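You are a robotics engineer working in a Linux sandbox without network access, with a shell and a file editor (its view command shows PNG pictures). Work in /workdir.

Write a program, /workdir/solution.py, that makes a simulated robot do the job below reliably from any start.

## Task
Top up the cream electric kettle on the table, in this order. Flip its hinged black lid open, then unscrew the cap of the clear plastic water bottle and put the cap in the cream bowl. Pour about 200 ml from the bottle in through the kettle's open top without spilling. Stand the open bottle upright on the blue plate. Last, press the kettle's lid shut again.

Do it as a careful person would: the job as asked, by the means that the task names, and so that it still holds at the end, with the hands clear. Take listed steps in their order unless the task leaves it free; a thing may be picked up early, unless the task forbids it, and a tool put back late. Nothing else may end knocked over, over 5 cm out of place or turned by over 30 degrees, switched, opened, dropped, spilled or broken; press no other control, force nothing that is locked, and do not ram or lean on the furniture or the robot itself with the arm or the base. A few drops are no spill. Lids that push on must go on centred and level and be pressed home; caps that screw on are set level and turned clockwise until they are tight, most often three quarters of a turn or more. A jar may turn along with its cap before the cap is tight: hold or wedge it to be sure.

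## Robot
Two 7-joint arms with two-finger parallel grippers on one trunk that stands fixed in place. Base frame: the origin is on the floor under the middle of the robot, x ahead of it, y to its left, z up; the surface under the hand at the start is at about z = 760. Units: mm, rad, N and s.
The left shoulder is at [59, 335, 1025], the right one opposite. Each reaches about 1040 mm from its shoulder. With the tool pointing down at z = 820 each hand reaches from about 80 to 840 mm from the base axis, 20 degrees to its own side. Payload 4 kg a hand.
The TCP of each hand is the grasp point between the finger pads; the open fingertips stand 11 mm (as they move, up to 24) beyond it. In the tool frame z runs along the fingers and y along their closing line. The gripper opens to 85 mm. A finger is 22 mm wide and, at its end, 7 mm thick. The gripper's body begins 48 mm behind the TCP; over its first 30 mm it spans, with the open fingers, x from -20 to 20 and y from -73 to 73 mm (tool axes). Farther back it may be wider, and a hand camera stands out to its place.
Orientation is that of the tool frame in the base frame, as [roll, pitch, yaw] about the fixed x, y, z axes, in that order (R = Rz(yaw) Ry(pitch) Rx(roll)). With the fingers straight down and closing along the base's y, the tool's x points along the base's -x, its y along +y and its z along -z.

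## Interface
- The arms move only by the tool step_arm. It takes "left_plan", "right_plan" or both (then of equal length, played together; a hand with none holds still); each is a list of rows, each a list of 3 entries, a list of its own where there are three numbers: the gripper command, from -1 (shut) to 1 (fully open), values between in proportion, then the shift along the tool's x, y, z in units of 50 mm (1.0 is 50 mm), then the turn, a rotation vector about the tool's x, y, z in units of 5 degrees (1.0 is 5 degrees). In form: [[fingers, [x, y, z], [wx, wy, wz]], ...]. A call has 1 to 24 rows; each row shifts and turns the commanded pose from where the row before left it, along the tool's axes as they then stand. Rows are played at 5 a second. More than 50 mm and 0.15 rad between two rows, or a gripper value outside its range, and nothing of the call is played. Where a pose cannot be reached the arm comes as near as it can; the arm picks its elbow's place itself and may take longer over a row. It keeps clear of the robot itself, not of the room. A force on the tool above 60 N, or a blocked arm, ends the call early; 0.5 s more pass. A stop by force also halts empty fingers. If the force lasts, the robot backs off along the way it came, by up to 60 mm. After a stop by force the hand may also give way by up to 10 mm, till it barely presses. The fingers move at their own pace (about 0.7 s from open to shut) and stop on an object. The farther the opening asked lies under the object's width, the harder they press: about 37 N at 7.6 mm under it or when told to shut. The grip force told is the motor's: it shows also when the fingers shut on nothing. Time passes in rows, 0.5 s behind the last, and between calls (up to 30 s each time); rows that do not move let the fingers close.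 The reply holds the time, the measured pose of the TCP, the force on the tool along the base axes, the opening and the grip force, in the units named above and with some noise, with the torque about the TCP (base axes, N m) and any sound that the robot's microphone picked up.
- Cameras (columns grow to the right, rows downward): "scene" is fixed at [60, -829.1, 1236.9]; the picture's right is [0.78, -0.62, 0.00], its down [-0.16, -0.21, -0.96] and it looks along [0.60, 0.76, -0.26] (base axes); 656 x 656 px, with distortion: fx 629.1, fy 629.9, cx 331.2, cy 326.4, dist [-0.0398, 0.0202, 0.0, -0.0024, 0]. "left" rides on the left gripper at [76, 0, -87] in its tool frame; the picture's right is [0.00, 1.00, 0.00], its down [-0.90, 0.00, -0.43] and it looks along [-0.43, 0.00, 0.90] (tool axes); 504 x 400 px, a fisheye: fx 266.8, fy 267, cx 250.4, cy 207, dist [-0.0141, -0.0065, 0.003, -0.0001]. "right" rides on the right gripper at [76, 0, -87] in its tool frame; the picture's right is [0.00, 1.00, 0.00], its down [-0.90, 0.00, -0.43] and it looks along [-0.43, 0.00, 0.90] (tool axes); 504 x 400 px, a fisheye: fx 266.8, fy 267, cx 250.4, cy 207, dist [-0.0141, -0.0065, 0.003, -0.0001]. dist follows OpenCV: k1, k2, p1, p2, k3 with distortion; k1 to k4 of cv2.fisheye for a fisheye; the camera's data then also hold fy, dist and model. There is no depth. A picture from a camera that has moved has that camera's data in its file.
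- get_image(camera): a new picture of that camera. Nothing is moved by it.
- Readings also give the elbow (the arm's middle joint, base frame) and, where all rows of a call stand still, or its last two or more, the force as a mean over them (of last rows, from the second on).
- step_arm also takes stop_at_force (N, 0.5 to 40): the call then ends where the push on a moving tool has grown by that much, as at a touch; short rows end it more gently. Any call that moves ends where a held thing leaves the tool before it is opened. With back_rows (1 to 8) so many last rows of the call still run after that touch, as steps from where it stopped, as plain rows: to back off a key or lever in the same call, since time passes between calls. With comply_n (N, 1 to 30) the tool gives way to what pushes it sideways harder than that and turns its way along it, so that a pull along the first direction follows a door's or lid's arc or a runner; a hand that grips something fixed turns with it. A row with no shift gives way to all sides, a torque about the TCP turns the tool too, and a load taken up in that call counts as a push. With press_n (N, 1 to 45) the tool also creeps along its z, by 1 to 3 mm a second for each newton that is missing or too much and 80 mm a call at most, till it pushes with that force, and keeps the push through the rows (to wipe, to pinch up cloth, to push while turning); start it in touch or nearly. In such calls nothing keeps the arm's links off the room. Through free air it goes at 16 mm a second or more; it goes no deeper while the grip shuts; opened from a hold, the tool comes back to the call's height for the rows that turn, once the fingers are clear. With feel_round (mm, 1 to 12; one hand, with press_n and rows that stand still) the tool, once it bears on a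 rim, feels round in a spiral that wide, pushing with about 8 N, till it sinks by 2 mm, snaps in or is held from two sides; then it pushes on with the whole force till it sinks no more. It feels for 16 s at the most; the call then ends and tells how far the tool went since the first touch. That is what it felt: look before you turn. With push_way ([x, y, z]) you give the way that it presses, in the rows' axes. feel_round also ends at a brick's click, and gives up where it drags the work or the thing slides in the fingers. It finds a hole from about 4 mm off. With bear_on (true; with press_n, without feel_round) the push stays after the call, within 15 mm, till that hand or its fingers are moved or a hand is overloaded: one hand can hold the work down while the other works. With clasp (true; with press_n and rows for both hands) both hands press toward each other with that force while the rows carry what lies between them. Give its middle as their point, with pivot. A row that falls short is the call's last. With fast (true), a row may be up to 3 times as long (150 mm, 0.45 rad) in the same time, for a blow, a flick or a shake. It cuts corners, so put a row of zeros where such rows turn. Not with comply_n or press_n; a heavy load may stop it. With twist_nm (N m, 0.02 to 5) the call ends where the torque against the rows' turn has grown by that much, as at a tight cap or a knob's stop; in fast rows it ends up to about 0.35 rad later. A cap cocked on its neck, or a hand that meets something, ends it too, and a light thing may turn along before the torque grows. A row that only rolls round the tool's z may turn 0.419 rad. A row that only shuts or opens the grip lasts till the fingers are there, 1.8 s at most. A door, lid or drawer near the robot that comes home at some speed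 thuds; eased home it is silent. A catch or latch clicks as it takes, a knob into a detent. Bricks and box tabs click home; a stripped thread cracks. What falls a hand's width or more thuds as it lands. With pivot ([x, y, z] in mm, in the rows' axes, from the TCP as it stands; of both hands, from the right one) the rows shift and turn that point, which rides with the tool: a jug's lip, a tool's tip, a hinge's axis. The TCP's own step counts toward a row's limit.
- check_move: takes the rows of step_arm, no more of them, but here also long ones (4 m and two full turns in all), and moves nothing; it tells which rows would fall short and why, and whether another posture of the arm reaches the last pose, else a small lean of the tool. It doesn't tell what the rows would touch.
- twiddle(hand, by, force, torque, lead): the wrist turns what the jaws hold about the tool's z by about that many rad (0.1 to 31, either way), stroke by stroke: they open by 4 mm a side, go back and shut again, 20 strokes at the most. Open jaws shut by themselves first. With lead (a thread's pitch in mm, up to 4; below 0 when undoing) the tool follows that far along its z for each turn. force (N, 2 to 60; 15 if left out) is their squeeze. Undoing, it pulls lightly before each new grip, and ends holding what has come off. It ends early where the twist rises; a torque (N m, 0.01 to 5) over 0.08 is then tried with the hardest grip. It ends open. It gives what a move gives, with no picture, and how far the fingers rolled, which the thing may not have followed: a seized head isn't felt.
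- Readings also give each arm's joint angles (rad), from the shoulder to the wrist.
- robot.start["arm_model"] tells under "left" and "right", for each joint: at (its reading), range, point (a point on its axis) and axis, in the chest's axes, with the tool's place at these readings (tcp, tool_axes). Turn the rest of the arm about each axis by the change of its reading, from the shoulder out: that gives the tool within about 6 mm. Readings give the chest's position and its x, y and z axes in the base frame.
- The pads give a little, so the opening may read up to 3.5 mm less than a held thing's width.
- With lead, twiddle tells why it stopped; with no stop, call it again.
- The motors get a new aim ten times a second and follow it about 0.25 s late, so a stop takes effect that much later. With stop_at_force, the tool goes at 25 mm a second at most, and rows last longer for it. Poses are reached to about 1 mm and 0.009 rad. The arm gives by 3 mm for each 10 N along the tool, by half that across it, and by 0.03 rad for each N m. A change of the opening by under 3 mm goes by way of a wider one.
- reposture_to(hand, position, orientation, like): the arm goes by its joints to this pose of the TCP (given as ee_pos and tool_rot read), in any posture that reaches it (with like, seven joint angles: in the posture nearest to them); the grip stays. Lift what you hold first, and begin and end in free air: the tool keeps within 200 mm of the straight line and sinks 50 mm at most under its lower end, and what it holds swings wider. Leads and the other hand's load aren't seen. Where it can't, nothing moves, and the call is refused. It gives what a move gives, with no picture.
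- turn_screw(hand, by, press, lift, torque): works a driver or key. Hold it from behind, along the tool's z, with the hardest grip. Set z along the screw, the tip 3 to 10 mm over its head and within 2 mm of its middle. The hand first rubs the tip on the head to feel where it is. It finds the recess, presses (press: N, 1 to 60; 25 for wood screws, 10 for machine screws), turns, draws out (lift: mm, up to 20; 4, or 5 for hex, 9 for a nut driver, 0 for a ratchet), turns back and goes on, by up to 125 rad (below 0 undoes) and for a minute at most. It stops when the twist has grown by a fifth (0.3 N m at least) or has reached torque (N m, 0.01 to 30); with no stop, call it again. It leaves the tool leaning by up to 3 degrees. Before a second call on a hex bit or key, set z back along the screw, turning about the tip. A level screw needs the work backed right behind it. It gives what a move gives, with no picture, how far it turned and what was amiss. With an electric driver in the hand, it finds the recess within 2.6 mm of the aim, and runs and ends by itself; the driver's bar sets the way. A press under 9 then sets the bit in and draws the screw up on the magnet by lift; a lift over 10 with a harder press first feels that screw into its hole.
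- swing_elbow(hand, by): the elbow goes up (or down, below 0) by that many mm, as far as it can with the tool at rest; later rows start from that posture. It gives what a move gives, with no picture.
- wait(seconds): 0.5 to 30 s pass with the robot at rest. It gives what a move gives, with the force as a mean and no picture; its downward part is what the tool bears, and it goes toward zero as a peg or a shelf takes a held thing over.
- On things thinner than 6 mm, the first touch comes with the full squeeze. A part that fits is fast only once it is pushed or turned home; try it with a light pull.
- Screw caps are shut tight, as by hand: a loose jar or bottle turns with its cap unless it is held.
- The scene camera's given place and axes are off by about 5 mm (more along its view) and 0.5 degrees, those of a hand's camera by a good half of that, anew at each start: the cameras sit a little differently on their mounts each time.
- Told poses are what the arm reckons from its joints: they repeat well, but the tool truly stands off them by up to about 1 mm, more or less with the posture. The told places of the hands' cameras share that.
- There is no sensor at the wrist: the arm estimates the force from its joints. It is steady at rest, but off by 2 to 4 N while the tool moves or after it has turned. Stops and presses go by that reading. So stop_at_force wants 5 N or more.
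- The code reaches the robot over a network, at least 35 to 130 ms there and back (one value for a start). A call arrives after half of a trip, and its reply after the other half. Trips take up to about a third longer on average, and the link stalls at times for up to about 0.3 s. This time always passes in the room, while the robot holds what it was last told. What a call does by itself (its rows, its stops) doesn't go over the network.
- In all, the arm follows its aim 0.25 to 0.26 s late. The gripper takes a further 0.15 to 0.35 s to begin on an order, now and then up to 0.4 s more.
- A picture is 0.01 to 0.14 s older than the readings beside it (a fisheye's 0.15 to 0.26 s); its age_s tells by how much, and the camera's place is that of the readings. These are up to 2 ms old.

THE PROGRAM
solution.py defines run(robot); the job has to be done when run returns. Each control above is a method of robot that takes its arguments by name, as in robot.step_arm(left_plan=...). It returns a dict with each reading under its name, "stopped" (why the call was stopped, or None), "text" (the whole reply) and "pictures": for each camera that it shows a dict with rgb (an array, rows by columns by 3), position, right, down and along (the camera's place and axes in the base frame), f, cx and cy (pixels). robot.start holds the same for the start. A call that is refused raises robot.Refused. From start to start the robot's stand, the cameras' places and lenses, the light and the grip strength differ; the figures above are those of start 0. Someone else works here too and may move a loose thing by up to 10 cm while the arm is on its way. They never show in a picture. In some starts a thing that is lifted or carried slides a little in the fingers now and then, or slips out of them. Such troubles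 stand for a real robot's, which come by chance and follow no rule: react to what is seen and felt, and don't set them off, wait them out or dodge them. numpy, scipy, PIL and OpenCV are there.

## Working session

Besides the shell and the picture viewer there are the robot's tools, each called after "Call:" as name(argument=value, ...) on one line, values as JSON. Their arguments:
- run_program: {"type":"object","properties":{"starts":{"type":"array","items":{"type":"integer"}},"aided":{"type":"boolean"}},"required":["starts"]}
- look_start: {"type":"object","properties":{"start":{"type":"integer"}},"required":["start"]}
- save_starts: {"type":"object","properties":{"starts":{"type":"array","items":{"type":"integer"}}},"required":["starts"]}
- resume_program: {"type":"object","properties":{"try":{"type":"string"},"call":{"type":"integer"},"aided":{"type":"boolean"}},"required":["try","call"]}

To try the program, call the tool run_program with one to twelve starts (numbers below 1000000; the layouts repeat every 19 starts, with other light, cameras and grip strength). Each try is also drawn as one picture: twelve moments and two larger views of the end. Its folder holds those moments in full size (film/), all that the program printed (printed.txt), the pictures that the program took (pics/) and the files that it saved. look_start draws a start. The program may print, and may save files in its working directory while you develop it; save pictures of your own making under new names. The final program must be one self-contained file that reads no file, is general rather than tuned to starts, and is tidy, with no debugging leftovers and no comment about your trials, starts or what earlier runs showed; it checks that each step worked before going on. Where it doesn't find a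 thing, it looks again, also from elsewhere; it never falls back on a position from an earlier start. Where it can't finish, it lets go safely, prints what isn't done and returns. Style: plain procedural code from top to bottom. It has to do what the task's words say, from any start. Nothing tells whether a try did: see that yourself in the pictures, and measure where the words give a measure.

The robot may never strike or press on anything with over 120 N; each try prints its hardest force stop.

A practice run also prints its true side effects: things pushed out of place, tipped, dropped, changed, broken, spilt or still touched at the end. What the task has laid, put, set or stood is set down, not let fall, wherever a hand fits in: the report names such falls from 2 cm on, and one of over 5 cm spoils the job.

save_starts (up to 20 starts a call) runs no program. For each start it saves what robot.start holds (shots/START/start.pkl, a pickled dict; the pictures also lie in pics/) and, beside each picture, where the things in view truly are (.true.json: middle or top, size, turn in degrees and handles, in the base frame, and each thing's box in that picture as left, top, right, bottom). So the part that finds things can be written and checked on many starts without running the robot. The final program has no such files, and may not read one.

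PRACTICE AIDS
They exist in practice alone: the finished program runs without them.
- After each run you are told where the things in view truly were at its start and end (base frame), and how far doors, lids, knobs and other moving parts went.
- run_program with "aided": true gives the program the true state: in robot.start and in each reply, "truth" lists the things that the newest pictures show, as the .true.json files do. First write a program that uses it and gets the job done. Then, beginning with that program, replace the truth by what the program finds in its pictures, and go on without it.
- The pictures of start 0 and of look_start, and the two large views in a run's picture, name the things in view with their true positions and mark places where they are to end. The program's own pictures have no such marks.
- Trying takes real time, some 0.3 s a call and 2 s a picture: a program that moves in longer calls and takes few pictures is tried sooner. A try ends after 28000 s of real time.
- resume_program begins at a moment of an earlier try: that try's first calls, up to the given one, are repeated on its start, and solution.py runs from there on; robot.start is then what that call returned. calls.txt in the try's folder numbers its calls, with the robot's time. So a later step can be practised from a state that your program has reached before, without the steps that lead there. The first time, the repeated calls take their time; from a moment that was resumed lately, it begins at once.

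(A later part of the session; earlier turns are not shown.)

View /tmp/m.png

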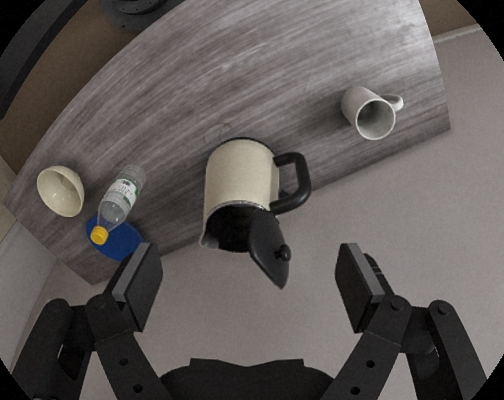

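```bash
cd /workdir && wc -l dev/sol.py && sed -n 1,420p dev/sol.py
```

```text
1220 dev/sol.py
"""Top up the kettle from the water bottle.

The left hand works the kettle's lid and holds, pours and stands the bottle.
The right hand unscrews the cap, lays it in the bowl and then keeps watch.
Lengths are in mm, angles in degrees, volumes in ml, all in the base frame.
"""
from types import SimpleNamespace

import cv2
import numpy as np
from scipy.ndimage import map_coordinates, maximum_filter
from scipy.optimize import brentq, least_squares
from scipy.spatial.transform import Rotation

X, Y, Z = np.eye(3)
TABLE, NEAREST = 760.0, 200.0
POUR_ML = 200.0

# The kettle, measured from the middle of its foot; "back" is toward its handle.
RIM_HEIGHT, RIM_RADIUS, SPOUT_REACH = 196.0, 55.0, 74.0
HINGE_BACK, HINGE_HEIGHT = 62.0, 199.0
LID_MIDDLE, LID_RADIUS, LID_LENGTH, LID_OPEN = 60.8, 58.0, 103.8, 82.0
KNOB_OUT, KNOB_UP, KNOB_WIDTH = 75.0, 23.0, 24.0
HANDLE_RADIUS = 11.0
HANDLE_BACK = [74, 82, 90, 98, 105, 111, 116, 120, 122, 123, 123, 124]
HANDLE_HEIGHT = [178, 178, 178, 177, 175, 170, 164, 155, 144, 132, 120, 108]

# The bottle: its inner radius over the height, its cap and the yellow ring under the cap.
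PROFILE_HEIGHT = [0, 4, 10, 125, 133, 140, 150, 170, 190, 195, 213]
PROFILE_RADIUS = [24, 29, 31.4, 31.4, 31, 29.8, 27, 20, 12.5, 10.8, 10.8]
BOTTLE_HEIGHT, BOTTLE_WIDTH, HOLD_HEIGHT, CARRY_HEIGHT = 213.0, 64.0, 110.0, 9.0
CAP_RADIUS, CAP_TOP, CAP_GRIP, RING_HEIGHT, SEALED_HEIGHT = 15.7, 216.0, 17.0, 200.0, 207.0
# Heights from the middle and radii of the cap, of the ring, and of both together.
CAP_SHAPE = [(-6.5, CAP_RADIUS), (4.5, CAP_RADIUS), (6.5, 13.7)]
RING_SHAPE = [(-2.0, 15.1), (2.0, 15.1)]
SEALED_SHAPE = [(-9.0, CAP_RADIUS), (7.0, CAP_RADIUS), (9.0, 13.7)]

BOWL_RADIUS, BOWL_HEIGHT, BOWL_FLOOR = 75.0, 67.0, 8.0
PLATE_RADIUS, PLATE_HEIGHT, PLATE_FLOOR = 99.0, 19.0, 7.0
# The room that each thing takes up: radius at its foot, radius at its top, and height.
BULK = {"kettle": (90, 115, 310), "bowl": (45, BOWL_RADIUS, BOWL_HEIGHT),
        "plate": (65, PLATE_RADIUS, PLATE_HEIGHT), "bottle": (33, 33, CAP_TOP)}

# The robot.
SHOULDER = {"left": np.array([59.0, 335.0, 1025.0]), "right": np.array([59.0, -335.0, 1025.0])}
UPPER_ARM, FOREARM, WRIST_BEHIND = 421.0, 314.0, 310.0
WRIST_CRAMPED, WRIST_NEAREST, WRIST_REACH, WRIST_BEND, LEVEL_REACH = 262.0, 295.0, 712.0, 113.0, 935.0
# Balls that enclose the half-open gripper, its camera and the wrist: place in the tool frame, and radius.
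HAND_BALLS = np.array([[0, 28, 12, 11], [0, -28, 12, 11], [0, 37, -15, 14], [0, -37, -15, 14], [0, 48, -48, 20],
                       [0, -48, -48, 20], [0, 0, -62, 24], [76, 0, -87, 34], [0, 0, -125, 48], [0, 0, -200, 48]])
FINGER_WIDTH, LAST_JOINT_SENSE = 22.0, {"left": -1, "right": 1}
TRAVEL_HEIGHT = TABLE + 370
# Where each hand surveys the table from, as x, y and heading. The first is its place of rest.
LOOKOUTS = {"left": [(540, 230, 150), (500, 60, 135), (450, 380, 165), (590, 130, 140)],
            "right": [(430, -350, 165), (480, -130, 175), (430, -480, 145), (560, -300, 165)]}
LOOKOUT_HEIGHT, LOOKOUT_PITCH = TABLE + 440, 103.0
SURVEYED = {"left": ("kettle",), "right": ("bowl", "plate", "bottle")}
# Where the left wrist changes between bent down (False) and bent up (True): reach, pitch and posture.
CHANGEOVER_HEADING = -30.0
CHANGEOVER = {False: (480, 70, [0.5, 0.15, 0, 1.5, 0, 1.2, 0]), True: (680, 15, [0.5, 0.35, 0, 1.95, 0, -0.5, 0])}
CAMERA_PLACE = np.array([76.3, 0.0, -86.4])
CAMERA_AXES = np.array([[0, -0.90283, -0.43], [1, 0, 0], [0, -0.43, 0.90283]])
FINGERTIP_ROW, LENS_RADIUS = 243, 282
# Edges of one half of the open gripper as its own camera sees them, in the tool frame.
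GRIPPER_EDGES = np.array([
    [[9.5, 41.0, 7.4], [-3.4, 40.7, 6.8]], [[-10.3, 42.5, 5.9], [-8.8, 41.9, -23.6]],
    [[19.2, 29.6, -49.0], [18.2, 22.4, -57.4]], [[12.1, 21.6, -56.0], [12.3, 18.5, -53.4]],
    [[13.4, 14.4, -50.1], [13.4, 8.9, -50.1]], [[13.4, 7.3, -50.2], [13.5, 2.2, -51.6]],
    [[20.2, 31.2, -64.5], [19.9, 37.2, -57.5]], [[-9.1, 60.1, -44.2], [-8.8, 58.3, -57.1]],
    [[14.8, 68.1, -64.7], [14.5, 70.9, -45.1]], [[14.7, 70.6, -39.5], [14.7, 67.6, -36.6]],
    [[15.7, 65.3, -37.0], [15.5, 61.4, -37.9]], [[10.5, 62.9, -35.3], [10.5, 58.5, -33.7]],
    [[8.5, 55.1, -20.5], [9.2, 54.4, -8.2]]])

# The mouth's way during the pour: tilt, distance short of the kettle's middle, height over its rim.
POUR_TILT = [0, 30, 55, 72, 90]
POUR_SHORT = [150, 102, 46, 28, 26]
POUR_OVER = [BOTTLE_HEIGHT + CARRY_HEIGHT - RIM_HEIGHT, 76, 90, 66, 41]
POUR_LAG_ML = 35.0
SLIDE_LIMITS = [8.0, 4.5, 7.0]
# The left hand's way in to the bottle: distance behind and height over the grip, and pitch.
BOTTLE_WAY = [(110, 170, 25), (80, 75, 30), (58, 15, 25), (35, 0, 0), (0, 0, 0)]


class Trouble(Exception):
    """A step that can't be finished."""


# ---------------------------------------------------------------- geometry

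def turn(axis, degrees):
    return Rotation.from_rotvec(np.radians(degrees) * np.asarray(axis)).as_matrix()


def unit(vector):
    return vector / np.linalg.norm(vector, axis=-1, keepdims=True)


def toward(heading):
    return turn(Z, heading) @ X


def bearing(vector):
    return np.degrees(np.arctan2(vector[1], vector[0]))


def apart(a, b):
    return float(np.linalg.norm((a - b)[:2]))


def at_height(point, z):
    return np.array([point[0], point[1], z])


def off_line(point, a, b):
    """Level distance of a point from the stretch a to b."""
    share = np.clip((point - a)[:2] @ (b - a)[:2] / (apart(a, b) ** 2 + 1e-9), 0, 1)
    return apart(point, a + share * (b - a))


def tool_axes(heading, pitch):
    """The tool pointing along a heading with its camera on top, then pitched down."""
    return turn(Z, heading) @ turn(Y, pitch) @ np.column_stack([Z, -Y, X])


def heading_and_pitch(axes, near=0):
    """The inverse of tool_axes, with the heading within half a turn of the one given."""
    heading = (bearing(axes[:, 1]) + 270 - near) % 360 - 180 + near
    return heading, (np.degrees(np.arctan2(axes[:, 0] @ toward(heading), axes[2, 0])) + 60) % 360 - 60


def twist_between(axes, goal_axes):
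    return Rotation.from_matrix(axes.T @ goal_axes).as_rotvec(degrees=True)


def wrist_distance(hand, position, axes):
    return np.linalg.norm(position - WRIST_BEHIND * axes[:, 2] - SHOULDER[hand])


def leaned(hand, position, axes):
    """The axes, leaned toward the shoulder just as far as the arm needs to reach the position."""
    hinge = unit(np.cross(position - SHOULDER[hand], Z))
    for lean in range(0, 40, 2):
        if wrist_distance(hand, position, turn(hinge, lean) @ axes) < WRIST_REACH:
            break
    return turn(hinge, lean) @ axes


def eased(hand, position, axes):
    """The pose, shifted level just as far as it takes to keep the arm neither stretched nor folded."""
    wrist = position - WRIST_BEHIND * axes[:, 2] - SHOULDER[hand]
    least, most = (np.sqrt(max(limit ** 2 - wrist[2] ** 2, 0)) for limit in (WRIST_NEAREST, WRIST_REACH))
    out = np.linalg.norm(wrist[:2])
    return position + (np.clip(out, least, most) - out) * unit(at_height(wrist, 0)), axes


def cramped(hand, position, axes):
    """Whether a pose folds the arm so far that its elbow would have to swing out sideways."""
    wrist = position - WRIST_BEHIND * axes[:, 2] - SHOULDER[hand]
    span = np.linalg.norm(wrist)
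    dip = np.arccos(np.clip((span ** 2 + FOREARM ** 2 - UPPER_ARM ** 2) / (2 * span * FOREARM), -1, 1))
    forearm = turn(unit(np.cross(Z, wrist)), np.degrees(dip)) @ unit(wrist)
    return span < WRIST_CRAMPED or forearm @ axes[:, 2] < np.cos(np.radians(WRIST_BEND))


def circle(centre, radius, axes=np.eye(3), count=48):
    angle = np.linspace(0, 2 * np.pi, count, endpoint=False)
    return centre + radius * (np.outer(np.cos(angle), axes[:, 0]) + np.outer(np.sin(angle), axes[:, 1]))


def lid_frame(kettle, angle):
    """The hinge and the lid's axes (back, across, up) of a kettle given as x, y, handle's heading."""
    hinge = at_height(kettle, TABLE + HINGE_HEIGHT) + HINGE_BACK * toward(kettle[2])
    return hinge, turn(Z, kettle[2]) @ turn(Y, angle)


def knob_pose(kettle, angle, standoff):
    """The tool's pose square to the lid, so far from the middle of its knob."""
    (hinge, axes), (_, shut) = lid_frame(kettle, angle), lid_frame(kettle, 0)
    offset = np.array([-KNOB_OUT, 0, KNOB_UP + standoff])
    return hinge + axes @ offset, axes @ shut.T @ leaned("left", hinge + shut @ offset, tool_axes(kettle[2], 90))


# ---------------------------------------------------------------- water in the bottle

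def bottle_slices():
    height = np.arange(0.5, BOTTLE_HEIGHT)
    return height, np.interp(height, PROFILE_HEIGHT, PROFILE_RADIUS)


def volume_upright(level):
    height, radius = bottle_slices()
    return np.sum(np.pi * radius ** 2 * np.clip(level - height + 0.5, 0, 1)) / 1000


def volume_kept(tilt):
    """What stays under the lip of the tilted bottle."""
    height, radius = bottle_slices()
    surface = (BOTTLE_HEIGHT - height) / np.tan(np.radians(tilt)) - PROFILE_RADIUS[-1]
    wet = np.clip(surface / radius, -1, 1)
    return np.sum(radius ** 2 * (np.arccos(-wet) + wet * np.sqrt(1 - wet ** 2))) / 1000


def tilt_keeping(volume):
    return brentq(lambda tilt: volume_kept(tilt) - np.clip(volume, 30, 490), 45, 110)


# ---------------------------------------------------------------- pictures

def project(view, points):
    """Pixels of points in a hand camera's fisheye picture."""
    local = (points - view.position) @ view.axes
    aside = np.hypot(local[..., 0], local[..., 1]) + 1e-9
    angle = np.arctan2(aside, local[..., 2])
    bent = angle * (1 + sum(k * angle ** (2 * i + 2) for i, k in enumerate(view.dist)))
    return view.centre + view.focal * local[..., :2] * (bent / aside)[..., None]


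def ray(view, pixel):
    flat = (np.asarray(pixel, float) - view.centre) / view.focal
    straight = cv2.fisheye.undistortPoints(flat.reshape(1, 1, 2), np.eye(3), view.dist)
    return view.axes @ unit(np.append(straight.ravel(), 1))


def in_sight(view, pixels):
    """Which pixels lie within the picture and clear of the hand's own fingers."""
    column, row = pixels[..., 0], pixels[..., 1]
    return ((column > 3) & (column < view.rgb.shape[1] - 4) & (row > 3) & (row < FINGERTIP_ROW)
            & (np.linalg.norm(pixels - view.centre, axis=-1) < LENS_RADIUS))


def sample(image, pixels):
    return map_coordinates(image, [pixels[..., 1], pixels[..., 0]], order=1, mode="nearest")


def make_view(picture, mount):
    """A picture with its colour cast taken out and its camera's place put right by the mount's error."""
    rgb = cv2.GaussianBlur(picture["rgb"].astype(np.float32), (0, 0), 0.8)
    lit = rgb[:FINGERTIP_ROW][rgb[:FINGERTIP_ROW].mean(2) > 40]
    if len(lit):
        rgb = rgb / np.median(lit / lit.mean(1, keepdims=True), axis=0)
    tool = np.column_stack([picture["right"], picture["down"], picture["along"]]) @ CAMERA_AXES.T
    return SimpleNamespace(
        rgb=rgb, position=picture["position"] + tool @ mount[:3], axes=tool @ turn(mount[3:], 1) @ CAMERA_AXES,
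        centre=np.array([picture["cx"], picture["cy"]]), focal=np.array([picture["f"], picture["fy"]]),
        dist=np.asarray(picture["dist"], float))


def darkness(view):
    return -np.log(view.rgb.max(2) + 8)


def yellowness(view):
    return (view.rgb[..., :2].min(2) - view.rgb[..., 2]) / (view.rgb[..., 0] + 20)


def blueness(view):
    return (view.rgb[..., 2] - view.rgb[..., 0]) / (view.rgb[..., 2] + 20)


def loop_edges(view, loops):
    """Pixels and outward normals along closed outlines."""
    pixels, normals = [], []
    for loop in loops:
        points = project(view, loop)
        along = unit(np.roll(points, -1, 0) - np.roll(points, 1, 0))
        normal = along[:, ::-1] * [1, -1]
        pixels.append(points)
        normals.append(normal * np.sign(np.sum(normal * (points - points.mean(0)))))
    return np.concatenate(pixels), np.concatenate(normals)


def fit_edges(image, edges, guess, spread, reaches, contrast, usable):
    """Fit a model's outline to where the image falls off outward.

    edges(values) gives the outline's pixels and normals. Returns the values, the share of the
    usable outline that lies on an edge, and the share of the outline that is usable.
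    """
    values = np.array(guess, float)
    for reach in reaches:
        pixels, normals = edges(values)
        steps = np.arange(-reach - 1, reach + 1.1, 0.5)
        profile = sample(image, pixels[:, None] + normals[:, None] * steps[:, None])
        fall, steps = profile[:, :-4] - profile[:, 4:], steps[2:-2]
        near_best = np.abs(steps - steps[fall.argmax(1)][:, None]) <= 1.5
        weight = np.clip(fall - 0.7 * fall.max(1, keepdims=True), 0, None) * near_best + 1e-9
        found = pixels + normals * (weight @ steps / weight.sum(1))[:, None]
        seen = usable(pixels)
        good = seen & (fall.max(1) > contrast)

        def misses(trial):
            return np.r_[np.sum((edges(trial)[0] - found) * normals, 1) * good / 0.7, (trial - guess) / spread]

        values = least_squares(misses, values, loss="cauchy", f_scale=max(1.5, reach / 4)).x
    on_edge = good & (np.abs(misses(values)[:len(good)]) < 1.15 * reach)
    return values, on_edge.sum() / max(seen.sum(), 1), seen.mean()


def find_mount(picture):
    """How a hand camera sits on its mount, from where it sees its own open gripper."""
    view = make_view(picture, np.zeros(6))
    ends = np.concatenate([GRIPPER_EDGES, (GRIPPER_EDGES * [1, -1, 1])[:, ::-1]])
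    along = np.repeat(ends[:, 1] - ends[:, 0], 6, axis=0)
    points = np.repeat(ends[:, 0], 6, axis=0) + along * np.tile(np.linspace(0, 1, 6), len(ends))[:, None]

    def edges(mount):
        view.position, view.axes = CAMERA_PLACE + mount[:3], turn(mount[3:], 1) @ CAMERA_AXES
        pixels = project(view, points)
        return pixels, unit(project(view, points + 0.01 * along) - pixels)[:, ::-1] * [-1, 1]

    mount, share, _ = fit_edges(darkness(view), edges, np.zeros(6), np.repeat([2.5, 0.3], 3), (22, 14, 7, 3, 2),
                                0.1, lambda pixels: pixels[:, 1] < view.rgb.shape[0] - 2)
    return mount if share > 0.65 else None


def round_candidates(view, image, radius, z, contrast):
    """The likeliest middles of a level disc of that radius and height that stands out in the image."""
    step, count = 2.0, 32
    xs, ys = np.meshgrid(np.arange(200, 980, step), np.arange(-700, 700, step))
    pixels = project(view, np.stack([xs, ys, np.full_like(xs, z)], -1))
    flat = np.where(in_sight(view, pixels), sample(image, pixels), np.nan)
    score = np.zeros_like(flat)
    for way in circle(np.zeros(3), 1 / step, count=count)[:, 1::-1]:
        inside, outside = (np.roll(flat, -np.round(way * r).astype(int), (0, 1)) for r in (radius - 6, radius + 6))
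        score += np.nan_to_num(np.clip((inside - outside) / contrast, -0.5, 1)) / count
    score = cv2.GaussianBlur(score, (0, 0), 1.5)
    peaks = np.argwhere((score == maximum_filter(score, 21)) & (score > 0.3))
    peaks = sorted(map(tuple, peaks), key=lambda peak: -score[peak])[:3]
    return [np.array([xs[peak], ys[peak], z]) for peak in peaks]


def find_dish(view, image, radius, height, contrast, least):
    """The middle of the foot of a round dish of which at least that share stands out in the image, or None."""
    best, best_share = None, least
    for guess in round_candidates(view, image, radius, TABLE + height, 2 * contrast):
        place, share, seen = fit_edges(
            image, lambda xy: loop_edges(view, [circle(at_height(xy, TABLE + height), radius)]),
            guess[:2], 20, (6, 3), contrast / 2, lambda pixels: in_sight(view, pixels))
        inner, outer = (project(view, circle(at_height(place, TABLE + height), size * radius)) for size in (0.85, 1.1))
        filled = (sample(image, inner) - sample(image, outer) > contrast)[in_sight(view, outer)]
        if seen > 0.55 and filled.mean() > least and share > best_share:
            best, best_share = at_height(place, TABLE), share
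    return best


def find_bowl(view):
    creaminess = np.minimum(yellowness(view), 0.3) - 0.1 * darkness(view)
    return find_dish(view, creaminess, BOWL_RADIUS, BOWL_HEIGHT, 0.06, 0.65)


def find_plate(view):
    return find_dish(view, np.maximum(blueness(view), 0), PLATE_RADIUS, PLATE_HEIGHT, 0.15, 0.35)


def kettle_loops(view, kettle, angle):
    """Outlines of the kettle's dark parts: the lid, and the handle or else the open top."""
    hinge, axes = lid_frame(kettle, angle)
    lid = circle(np.array([-LID_MIDDLE, 0, 1]), LID_RADIUS)
    lid = lid[lid[:, 0] < -12]
    lid[:, 0] = np.maximum(lid[:, 0], -LID_LENGTH)
    if angle == 0:
        spine = at_height(kettle, TABLE) + np.outer(HANDLE_BACK, toward(kettle[2])) + np.outer(HANDLE_HEIGHT, Z)
        across = HANDLE_RADIUS * unit(np.cross(np.gradient(spine, axis=0), spine - view.position))
        other = np.concatenate([spine + across, (spine - across)[::-1]])
    else:
        top = circle(RIM_HEIGHT * Z, RIM_RADIUS)
        spout = top[:, 0] < -0.82 * RIM_RADIUS
        top[spout, 0] = np.interp(np.abs(top[spout, 1]), [0, 8, 32], [-SPOUT_REACH, 3 - SPOUT_REACH, -45])
        other = at_height(kettle, TABLE) + top @ turn(Z, kettle[2]).T
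    return [hinge + lid @ axes.T, other]


def fit_kettle(view, guess, angle, parts=2):
    """How well the outline of a kettle near the guess fits with its lid at that angle, and the kettle."""
    nearness = max(1, 300 / np.linalg.norm(at_height(guess, TABLE + RIM_HEIGHT) - view.position))
    spread = np.array([10, 10, 8, 0.3] if parts > 1 else [10, 10, 0.3, 3])
    # The whole open kettle is seen from afar, where blur takes about a pixel off a dark outline.
    blur = 0.9 if angle and parts > 1 else 0

    def edges(trial):
        pixels, normals = loop_edges(view, [loop + trial[3] * Z for loop in kettle_loops(view, trial, angle)[:parts]])
        return pixels - blur * normals, normals

    kettle, share, seen = fit_edges(darkness(view), edges, np.append(guess, 0), spread,
                                    nearness * np.array([9, 5, 2]), 0.15, lambda pixels: in_sight(view, pixels))
    return share if seen > 0.55 else 0, kettle[:3]


def find_kettle(view, last, angle):
    """The kettle with its lid at that angle, as x, y and the heading of its handle; or None.

    From above it is sought all over the table. From the side only the open lid of the last known kettle is.
    """
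    dark, from_above = darkness(view), view.position[2] > TABLE + RIM_HEIGHT + 100

    def standing_out(kettle):
        pixels, normals = loop_edges(view, kettle_loops(view, kettle, angle))
        fall = sample(dark, pixels - 4 * normals) - sample(dark, pixels + 4 * normals)
        return np.sum(np.clip(fall, -0.2, 0.4) * in_sight(view, pixels))

    fits = [fit_kettle(view, last, angle, 1 + from_above)] if last is not None and (from_above or angle) else []
    if from_above and not any(share > 0.75 for share, _ in fits):
        for middle in round_candidates(view, dark, RIM_RADIUS + 1, TABLE + RIM_HEIGHT + 2, 0.5):
            for quarter in np.arange(-90, 270, 3).reshape(4, -1):
                guess = max((at_height(middle, heading) for heading in quarter), key=standing_out)
                fits.append(fit_kettle(view, guess, angle))
    share, kettle = max(fits, key=lambda fit: fit[0], default=(0, None))
    return kettle if share > 0.55 else None


def yellow_patches(view):
    """The convex outlines of patches of the cap's yellow, as cut out at several strengths of colour."""
    yellow, hulls = yellowness(view), []
    for least in (0.33, 0.42, 0.52, 0.2, 0.12):
        mask = cv2.morphologyEx((yellow > least).astype(np.uint8), cv2.MORPH_CLOSE, np.ones((7, 7)))
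        for contour in cv2.findContours(mask, cv2.RETR_EXTERNAL, cv2.CHAIN_APPROX_NONE)[0]:
            hull, (left, top, width, height) = cv2.convexHull(contour), cv2.boundingRect(contour)
            if cv2.contourArea(hull) > 40 and yellow[top:top + height, left:left + width].max() > 0.33:
                hulls.append(hull[:, 0])
    return [hull for hull in hulls if in_sight(view, hull).mean() > 0.7]
```

```bash
cd /workdir && sed -n 420,830p dev/sol.py
```

```text
def fit_yellow(view, hull, shape, guess, spread, axes):
    """The middle of a turned shape that has this outline, or None if it doesn't fit."""
    rims = np.concatenate([circle(height * axes[:, 2], radius, axes) for height, radius in shape])
    ways = circle(np.zeros(3), 1, count=16)[:, :2]
    outline = (hull @ ways.T).max(0) + 0.5

    def extents(middle):
        return project(view, middle + rims) @ ways.T

    outermost = rims[extents(guess).argmax(0)]
    away = np.cross(axes[:, 2], np.cross(guess - view.position, axes[:, 2]))
    shown = (outermost @ axes[:, 2] > 0) | (outermost @ away < 0)

    def misses(middle):
        return np.r_[(extents(middle).max(0) - outline)[shown], (middle - guess) / spread]

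    middle = least_squares(misses, guess, loss="soft_l1").x
    fits = np.percentile(np.abs(misses(middle)[:-3]), 75) < 0.8 + 0.04 * np.ptp(hull, axis=0).max()
    return middle if fits else None


def place_by_width(view, hull):
    """Where a patch lies if it is as wide as the cap."""
    (left, top), (right, bottom) = hull.min(0) - 0.5, hull.max(0) + 0.5
    sides = np.array([ray(view, [column, (top + bottom) / 2]) for column in (left, right)])
    return view.position + unit(sides.sum(0)) * 2 * CAP_RADIUS / np.linalg.norm(sides[0] - sides[1])


def find_yellow(view, shape, z, slack):
    """Middles of upright yellow things of that shape which lie at about the level z."""
    found = []
    for hull in yellow_patches(view):
        guess = place_by_width(view, hull)
        way = unit(guess - view.position)
        if abs(guess[2] - z) > 10 + slack + 0.25 * abs(view.position[2] - z):
            continue
        if way[2] < -0.3:
            guess = view.position + way * (z - view.position[2]) / way[2]
        middle = fit_yellow(view, hull, shape, at_height(guess, z), np.array([30, 30, slack]), np.eye(3))
        if middle is not None and middle[0] > NEAREST and all(apart(middle, other) > 25 for other in found):
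            found.append(middle)
    return found


def find_bottle(view, capped, floor):
    """The middle of the foot of the bottle standing at that level, or None."""
    shape, height = (SEALED_SHAPE, SEALED_HEIGHT) if capped else (RING_SHAPE, RING_HEIGHT)
    found = find_yellow(view, shape, floor + height, 0.3)
    return at_height(found[0], floor) if found else None


def find_cap(view):
    """The middle of the loose cap, or None."""
    found = find_yellow(view, CAP_SHAPE, TABLE + 9, 0.3)
    return found[0] if found else None


def find_ring(view, expected, axes):
    """The middle of the open bottle's ring near an expected place, or None."""
    for hull in yellow_patches(view):
        guess = place_by_width(view, hull)
        if np.linalg.norm(guess - expected) < 50:
            ring = fit_yellow(view, hull, RING_SHAPE, guess, 30, axes)
            if ring is not None:
                return ring
    return None


def water_level(view, foot, up):
    """The height of the water in the upright bottle, from where its far wall turns bluish; or None."""
    away = unit(np.cross(up, np.cross(foot - view.position, up)))
    height, angle = np.meshgrid(np.arange(175, 45, -0.5), np.radians(np.arange(-30, 31, 3)), indexing="ij")
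    radius = np.interp(height, PROFILE_HEIGHT, PROFILE_RADIUS)[..., None]
    wall = (foot + height[..., None] * up
            + radius * (np.cos(angle)[..., None] * away + np.sin(angle)[..., None] * np.cross(up, away)))
    tint = np.median(sample(np.clip(blueness(view), -0.1, 0.15), project(view, wall)), axis=1)
    span = 14
    rise = [np.mean(tint[i:i + span]) - np.median(tint[i - span:i]) for i in range(span, len(tint) - span)]
    best = int(np.argmax(rise))
    return height[best + span, 0] if rise[best] > 0.02 else None


# ---------------------------------------------------------------- moving

def pose(job, hand):
    axes = Rotation.from_euler("xyz", job.reading[hand + "_tool_rot"]).as_matrix()
    return np.array(job.reading[hand + "_ee_pos"]), axes


def plan(job, hand, path):
    """The rows that take a hand through a list of poses, one row each."""
    steps = zip([pose(job, hand)] + path, path)
    return {hand + "_plan": [
        [job.fingers[hand], (axes.T @ (goal - position) / 50).tolist(), (twist_between(axes, goal_axes) / 5).tolist()]
        for (position, axes), (goal, goal_axes) in steps]}


def in_reach(job, hand, path):
    return (not any(cramped(hand, position, axes) for position, axes in path[1:])
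            and "fall short" not in job.robot.check_move(**plan(job, hand, path))["text"])


def follow(job, hand, path, step=45, swing=8, touch=None):
    """Lead a hand through a list of poses, by at most so many mm and degrees a row.

    With touch it stops where it meets a push of so many newtons, and tells whether it did.
    """
    while path:
        poses = [pose(job, hand)]
        for goal, goal_axes in path:
            position, axes = poses[-1]
            twist = twist_between(axes, goal_axes)
            count = int(max(np.linalg.norm(goal - position) / step, np.linalg.norm(twist) / swing)) + 1
            poses += [(position + (goal - position) * share, axes @ turn(twist, share))
                      for share in np.arange(1, count + 1) / count]
        now, path = poses[1:25], poses[25:]
        job.reading = job.robot.step_arm(**plan(job, hand, now), **({"stop_at_force": touch} if touch else {}))
        check_holds(job)
        if job.reading["stopped"] and touch:
            return True
        if job.reading["stopped"] or np.linalg.norm(pose(job, hand)[0] - now[-1][0]) > (40 if path else 10):
            raise Trouble(f"the {hand} hand did not get through: {job.reading['stopped'] or 'out of reach'}")
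    return False


def check_holds(job):
    for hand, name in job.held.items():
        if name and job.reading[hand + "_finger_gap"] < 18:
            job.held[hand] = None
            raise Trouble(f"the {name} has left the {hand} hand")


def shift(job, hand, offset, step=20, touch=None):
    position, axes = pose(job, hand)
    return follow(job, hand, [(position + offset, axes)], step, touch=touch)


def route(job, hand, goal, goal_axes):
    """A path over everything on the table to a pose, turning the way round that the wrist allows."""
    position, axes = pose(job, hand)
    roll = LAST_JOINT_SENSE[hand] * np.degrees(job.reading[hand + "_joint angles"][6])
    heading, pitch = heading_and_pitch(axes, bearing(position - SHOULDER[hand]) + roll)
    last_heading, last_pitch = heading_and_pitch(goal_axes, bearing(goal - SHOULDER[hand]))
    from_side = hand == "left" and job.wrist_up
    hanging = [[heading, 90], [last_heading, 90]] if abs(last_heading - heading) > 45 and not from_side else []
    corners = np.array([[heading, pitch], *hanging, [last_heading, last_pitch]])
    turned = np.cumsum(np.r_[0, np.linalg.norm(np.diff(corners, axis=0), axis=1) + 1e-6])
    first, last = (at_height(point, max(point[2], TRAVEL_HEIGHT)) for point in (position, goal))
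    count = int(max(turned[-1] / 23, apart(first, last) / 130)) + 1
    path = [eased(hand, first, axes)]
    for share in np.arange(1, count + 1) / count:
        angles = [np.interp(share * turned[-1], turned, corners[:, i]) for i in (0, 1)]
        path.append(eased(hand, first + share * (last - first), tool_axes(*angles)))
    return path + [(goal, goal_axes)]


def travel(job, hand, goal, goal_axes):
    position, axes = pose(job, hand)
    if np.linalg.norm(goal - position) > 4 or np.linalg.norm(twist_between(axes, goal_axes)) > 2:
        follow(job, hand, route(job, hand, goal, goal_axes))


def changeover_pose(up):
    reach, pitch, _ = CHANGEOVER[up]
    position = at_height(SHOULDER["left"], TRAVEL_HEIGHT + 10) + reach * toward(CHANGEOVER_HEADING)
    return position, tool_axes(CHANGEOVER_HEADING, pitch)


def bend_wrist(job, up):
    """Have the left wrist bent up, for work from the side, or down, for work from above."""
    if job.wrist_up != up:
        travel(job, "left", *changeover_pose(not up))
        position, axes = changeover_pose(up)
        job.reading = job.robot.reposture_to(
            hand="left", position=position.tolist(), orientation=Rotation.from_matrix(axes).as_euler("xyz").tolist(),
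            like=CHANGEOVER[up][2])
        if np.linalg.norm(pose(job, "left")[0] - position) > 10:
            raise Trouble("the left arm has not changed its posture")
        job.wrist_up = up


def to_lookout(job, hand, number=0):
    if hand == "left":
        bend_wrist(job, False)
    x, y, heading = LOOKOUTS[hand][number]
    travel(job, hand, np.array([x, y, LOOKOUT_HEIGHT]), tool_axes(heading, LOOKOUT_PITCH))


def set_fingers(job, hand, gap):
    job.fingers[hand] = float(np.clip(gap / 42.5 - 1, -1, 1))
    job.reading = job.robot.step_arm(**{hand + "_plan": [[job.fingers[hand], [0, 0, 0], [0, 0, 0]]]})


def grip(job, hand, name, width, gap=0):
    set_fingers(job, hand, gap)
    if abs(job.reading[hand + "_finger_gap"] - width) > 5:
        set_fingers(job, hand, width + 21)
        raise Trouble(f"the {hand} hand missed the {name}")
    job.held[hand] = name


def release(job, hand, gap):
    job.held[hand] = None
    set_fingers(job, hand, gap)


def lower(job, hand, goal, axes, slack):
    """Lower what a hand holds till it stands; True if that is with the tool at most the slack over the goal."""
    over = np.clip(pose(job, hand)[0][2] - goal[2], 0, slack + 6)
    if follow(job, hand, [(goal + over * Z, axes)], 12, touch=12):
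        return False
    for _ in range(2):
        touched = follow(job, hand, [(goal - 16 * Z, axes)], 3, touch=6)
        if not touched or pose(job, hand)[0][2] < goal[2] + 3:
            break
    return touched and pose(job, hand)[0][2] < goal[2] + slack


# ---------------------------------------------------------------- looking

def look(job, hand):
    job.reading = job.robot.wait(seconds=0.5)
    check_holds(job)
    return make_view(job.robot.get_image(camera=hand)["pictures"][hand], job.mounts[hand])


def spot(job, view, name):
    """Look for a thing in a view. If it is there, note its place and return True."""
    if name == "kettle":
        place = find_kettle(view, job.places.get(name), job.lid)
    elif name == "bottle":
        place = find_bottle(view, job.capped, job.places.get(name, TABLE * Z)[2])
    else:
        place = {"cap": find_cap, "bowl": find_bowl, "plate": find_plate}[name](view)
    if place is None or name == "bowl" and apart(place, job.places["kettle"]) < BOWL_RADIUS:
        return False
    job.places[name] = place
    return True


def stays(job, view, name, slack):
    """Whether a view shows a thing within the slack of where it was last seen."""
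    before = job.places[name]
    return spot(job, view, name) and np.linalg.norm(job.places[name] - before) < slack


def search(job, hand, name):
    """Find a thing from where the hand is, or else from one of its lookouts."""
    if spot(job, look(job, hand), name):
        return
    for number in range(len(LOOKOUTS[hand])):
        to_lookout(job, hand, number)
        if spot(job, look(job, hand), name):
            return
    raise Trouble(f"the {name} is nowhere to be seen")


def close_in(job, hand, name, make_way):
    """Close in on a thing along the poses that make_way gives, with a look before each stage.

    If the thing has been moved meanwhile, the hand draws back and starts anew.
    """
    for _ in range(6):
        planned, way, passed = job.places[name], make_way(job), []
        travel(job, hand, *way[0])
        try:
            for position, axes in way[1:]:
                passed.append(pose(job, hand))
                if not stays(job, look(job, hand), name, 15):
                    break
                if follow(job, hand, [(position + at_height(job.places[name] - planned, 0), axes)], 10, 3, touch=15):
                    raise Trouble(f"something is in the way to the {name}")
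            else:
                passed = []
                return
        finally:
            follow(job, hand, passed[::-1], 30)
        search(job, hand, name)
    raise Trouble(f"the {name} can't be kept in sight")


def survey(job):
    """Learn how the hand cameras sit, and where the things are."""
    for hand in LOOKOUTS:
        mount = find_mount(job.robot.start["pictures"][hand])
        for number in range(len(LOOKOUTS[hand])):
            if mount is None:
                to_lookout(job, hand, number)
                mount = find_mount(job.robot.get_image(camera=hand)["pictures"][hand])
        if mount is not None:
            job.mounts[hand] = mount
        to_lookout(job, hand)
    for hand, names in SURVEYED.items():
        view = look(job, hand)
        for name in names:
            if not spot(job, view, name):
                search(job, hand, name)
        to_lookout(job, hand)


def room_at(job, point, names):
    """The free space between a point and the nearest of these things."""
    return min(apart(point, job.places[name]) - BULK[name][1] for name in names)


def hand_room(job, position, axes, names):
    """The free space between a hand in that pose and the nearest of these things."""
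    balls, gaps = position + HAND_BALLS[:, :3] @ axes.T, []
    for name in names:
        (foot, top, height), offsets = BULK[name], balls - at_height(job.places[name], TABLE)
        aside = np.linalg.norm(offsets[:, :2], axis=1) - np.interp(offsets[:, 2], [0, height], [foot, top])
        gaps.append(np.maximum(aside, offsets[:, 2] - height) - HAND_BALLS[:, 3])
    return np.min(gaps)


def free_spot(job, near, names, suits=lambda point: True):
    """The nearest spot amid the things on the table that suits and has room from those named."""
    known = np.array([place[:2] for place in job.places.values()] + [job.picked_up_at[:2]])
    for distance in range(0, 300, 10):
        for point in circle(at_height(near, TABLE), distance):
            amid = np.all((point[:2] >= known.min(0) - 40) & (point[:2] <= known.max(0)))
            if amid and room_at(job, point, names) > 40 and suits(point):
                return point
    raise Trouble("there is no free spot on the table")


# ---------------------------------------------------------------- the lid

def knob_way(job):
    bend_wrist(job, False)
    return [knob_pose(job.places["kettle"], job.lid, standoff) for standoff in (105, 48, 13)]


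def to_watch(job):
    """Bring the right camera to where it faces the kettle's spout and open lid, high over the bottle."""
    kettle = job.places["kettle"]
    heading = kettle[2] - 15
    travel(job, "right", at_height(kettle, TRAVEL_HEIGHT + 20) - 280 * toward(heading), tool_axes(heading, 40))


def swing_lid(job, angle):
    """Take the lid by its knob, swing it to that angle, let go and see that it stays."""
    if job.lid_in_doubt:
        to_watch(job)
        job.lid = 0 if find_kettle(look(job, "right"), job.places["kettle"], LID_OPEN) is None else LID_OPEN
    to_lookout(job, "right")
    if job.lid == angle:
        return
    set_fingers(job, "left", 45)
    close_in(job, "left", "kettle", knob_way)
    job.lid_in_doubt = True
    grip(job, "left", "knob", KNOB_WIDTH, KNOB_WIDTH - 10)
    (hinge, axes), (position, tool) = lid_frame(job.places["kettle"], 0), pose(job, "left")
    swing = angle - job.lid - 2 * np.sign(angle - job.lid)
    turns = [turn(axes[:, 1], swing * share) for share in np.sin(np.linspace(0, np.pi / 2, 25)[1:]) ** 2]
    follow(job, "left", [(hinge + matrix @ (position - hinge), matrix @ tool) for matrix in turns])
    pressed = angle > 0 or shift(job, "left", -12 * Z, 2, touch=8)
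    job.lid = angle
    release(job, "left", 45)
    follow(job, "left", knob_way(job)[1::-1], 20)
    if not (pressed and stays(job, look(job, "left"), "kettle", 25)):
        raise Trouble("the lid has not stayed " + ("open" if angle else "shut"))
    job.lid_in_doubt = False


def open_lid(job):
    swing_lid(job, LID_OPEN)


def shut_lid(job):
    swing_lid(job, 0)


# ---------------------------------------------------------------- the bottle

def side_headings(job, foot):
    """Headings along which the level left hand has room at a bottle's place, the best first."""
    def room(heading):
        knuckles, wrist = (foot - behind * toward(heading) for behind in (45, WRIST_BEHIND + 50))
        return min(off_line(job.places["kettle"], knuckles, wrist) - 140,
                   off_line(job.places["bowl"], knuckles, wrist) - 95)

    straight = bearing(foot - SHOULDER["left"])
    headings = [heading for heading in straight + np.arange(-50, 56, 5) if room(heading) > 0]
    return sorted(headings, key=lambda heading: 0.7 * abs(heading - straight) - min(room(heading), 40))


def way_in(point, heading):
    return [(point - behind * toward(heading) + over * Z, tool_axes(heading, pitch))
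            for behind, over, pitch in BOTTLE_WAY]


def bottle_way(job):
    bend_wrist(job, True)
    for heading in side_headings(job, job.places["bottle"]):
        way = way_in(job.places["bottle"] + HOLD_HEIGHT * Z, heading)
        if in_reach(job, "left", route(job, "left", *way[0]) + way[1:]):
            return way
    raise Trouble("the bottle is out of reach")


def hold_bottle(job):
    """Have the bottle well in the left hand. If it has slid in the fingers, stand it down and take it anew."""
    if job.held["left"] and has_slid(job):
        print(f"The bottle has slid by {np.linalg.norm(slide(job)):.0f} mm and is taken anew.")
        if not lower_bottle(job, at_height(held_bottle(job)[0], TABLE)):
            raise Trouble("the bottle does not stand on the table")
        leave_bottle(job)
        draw_back(job)
```

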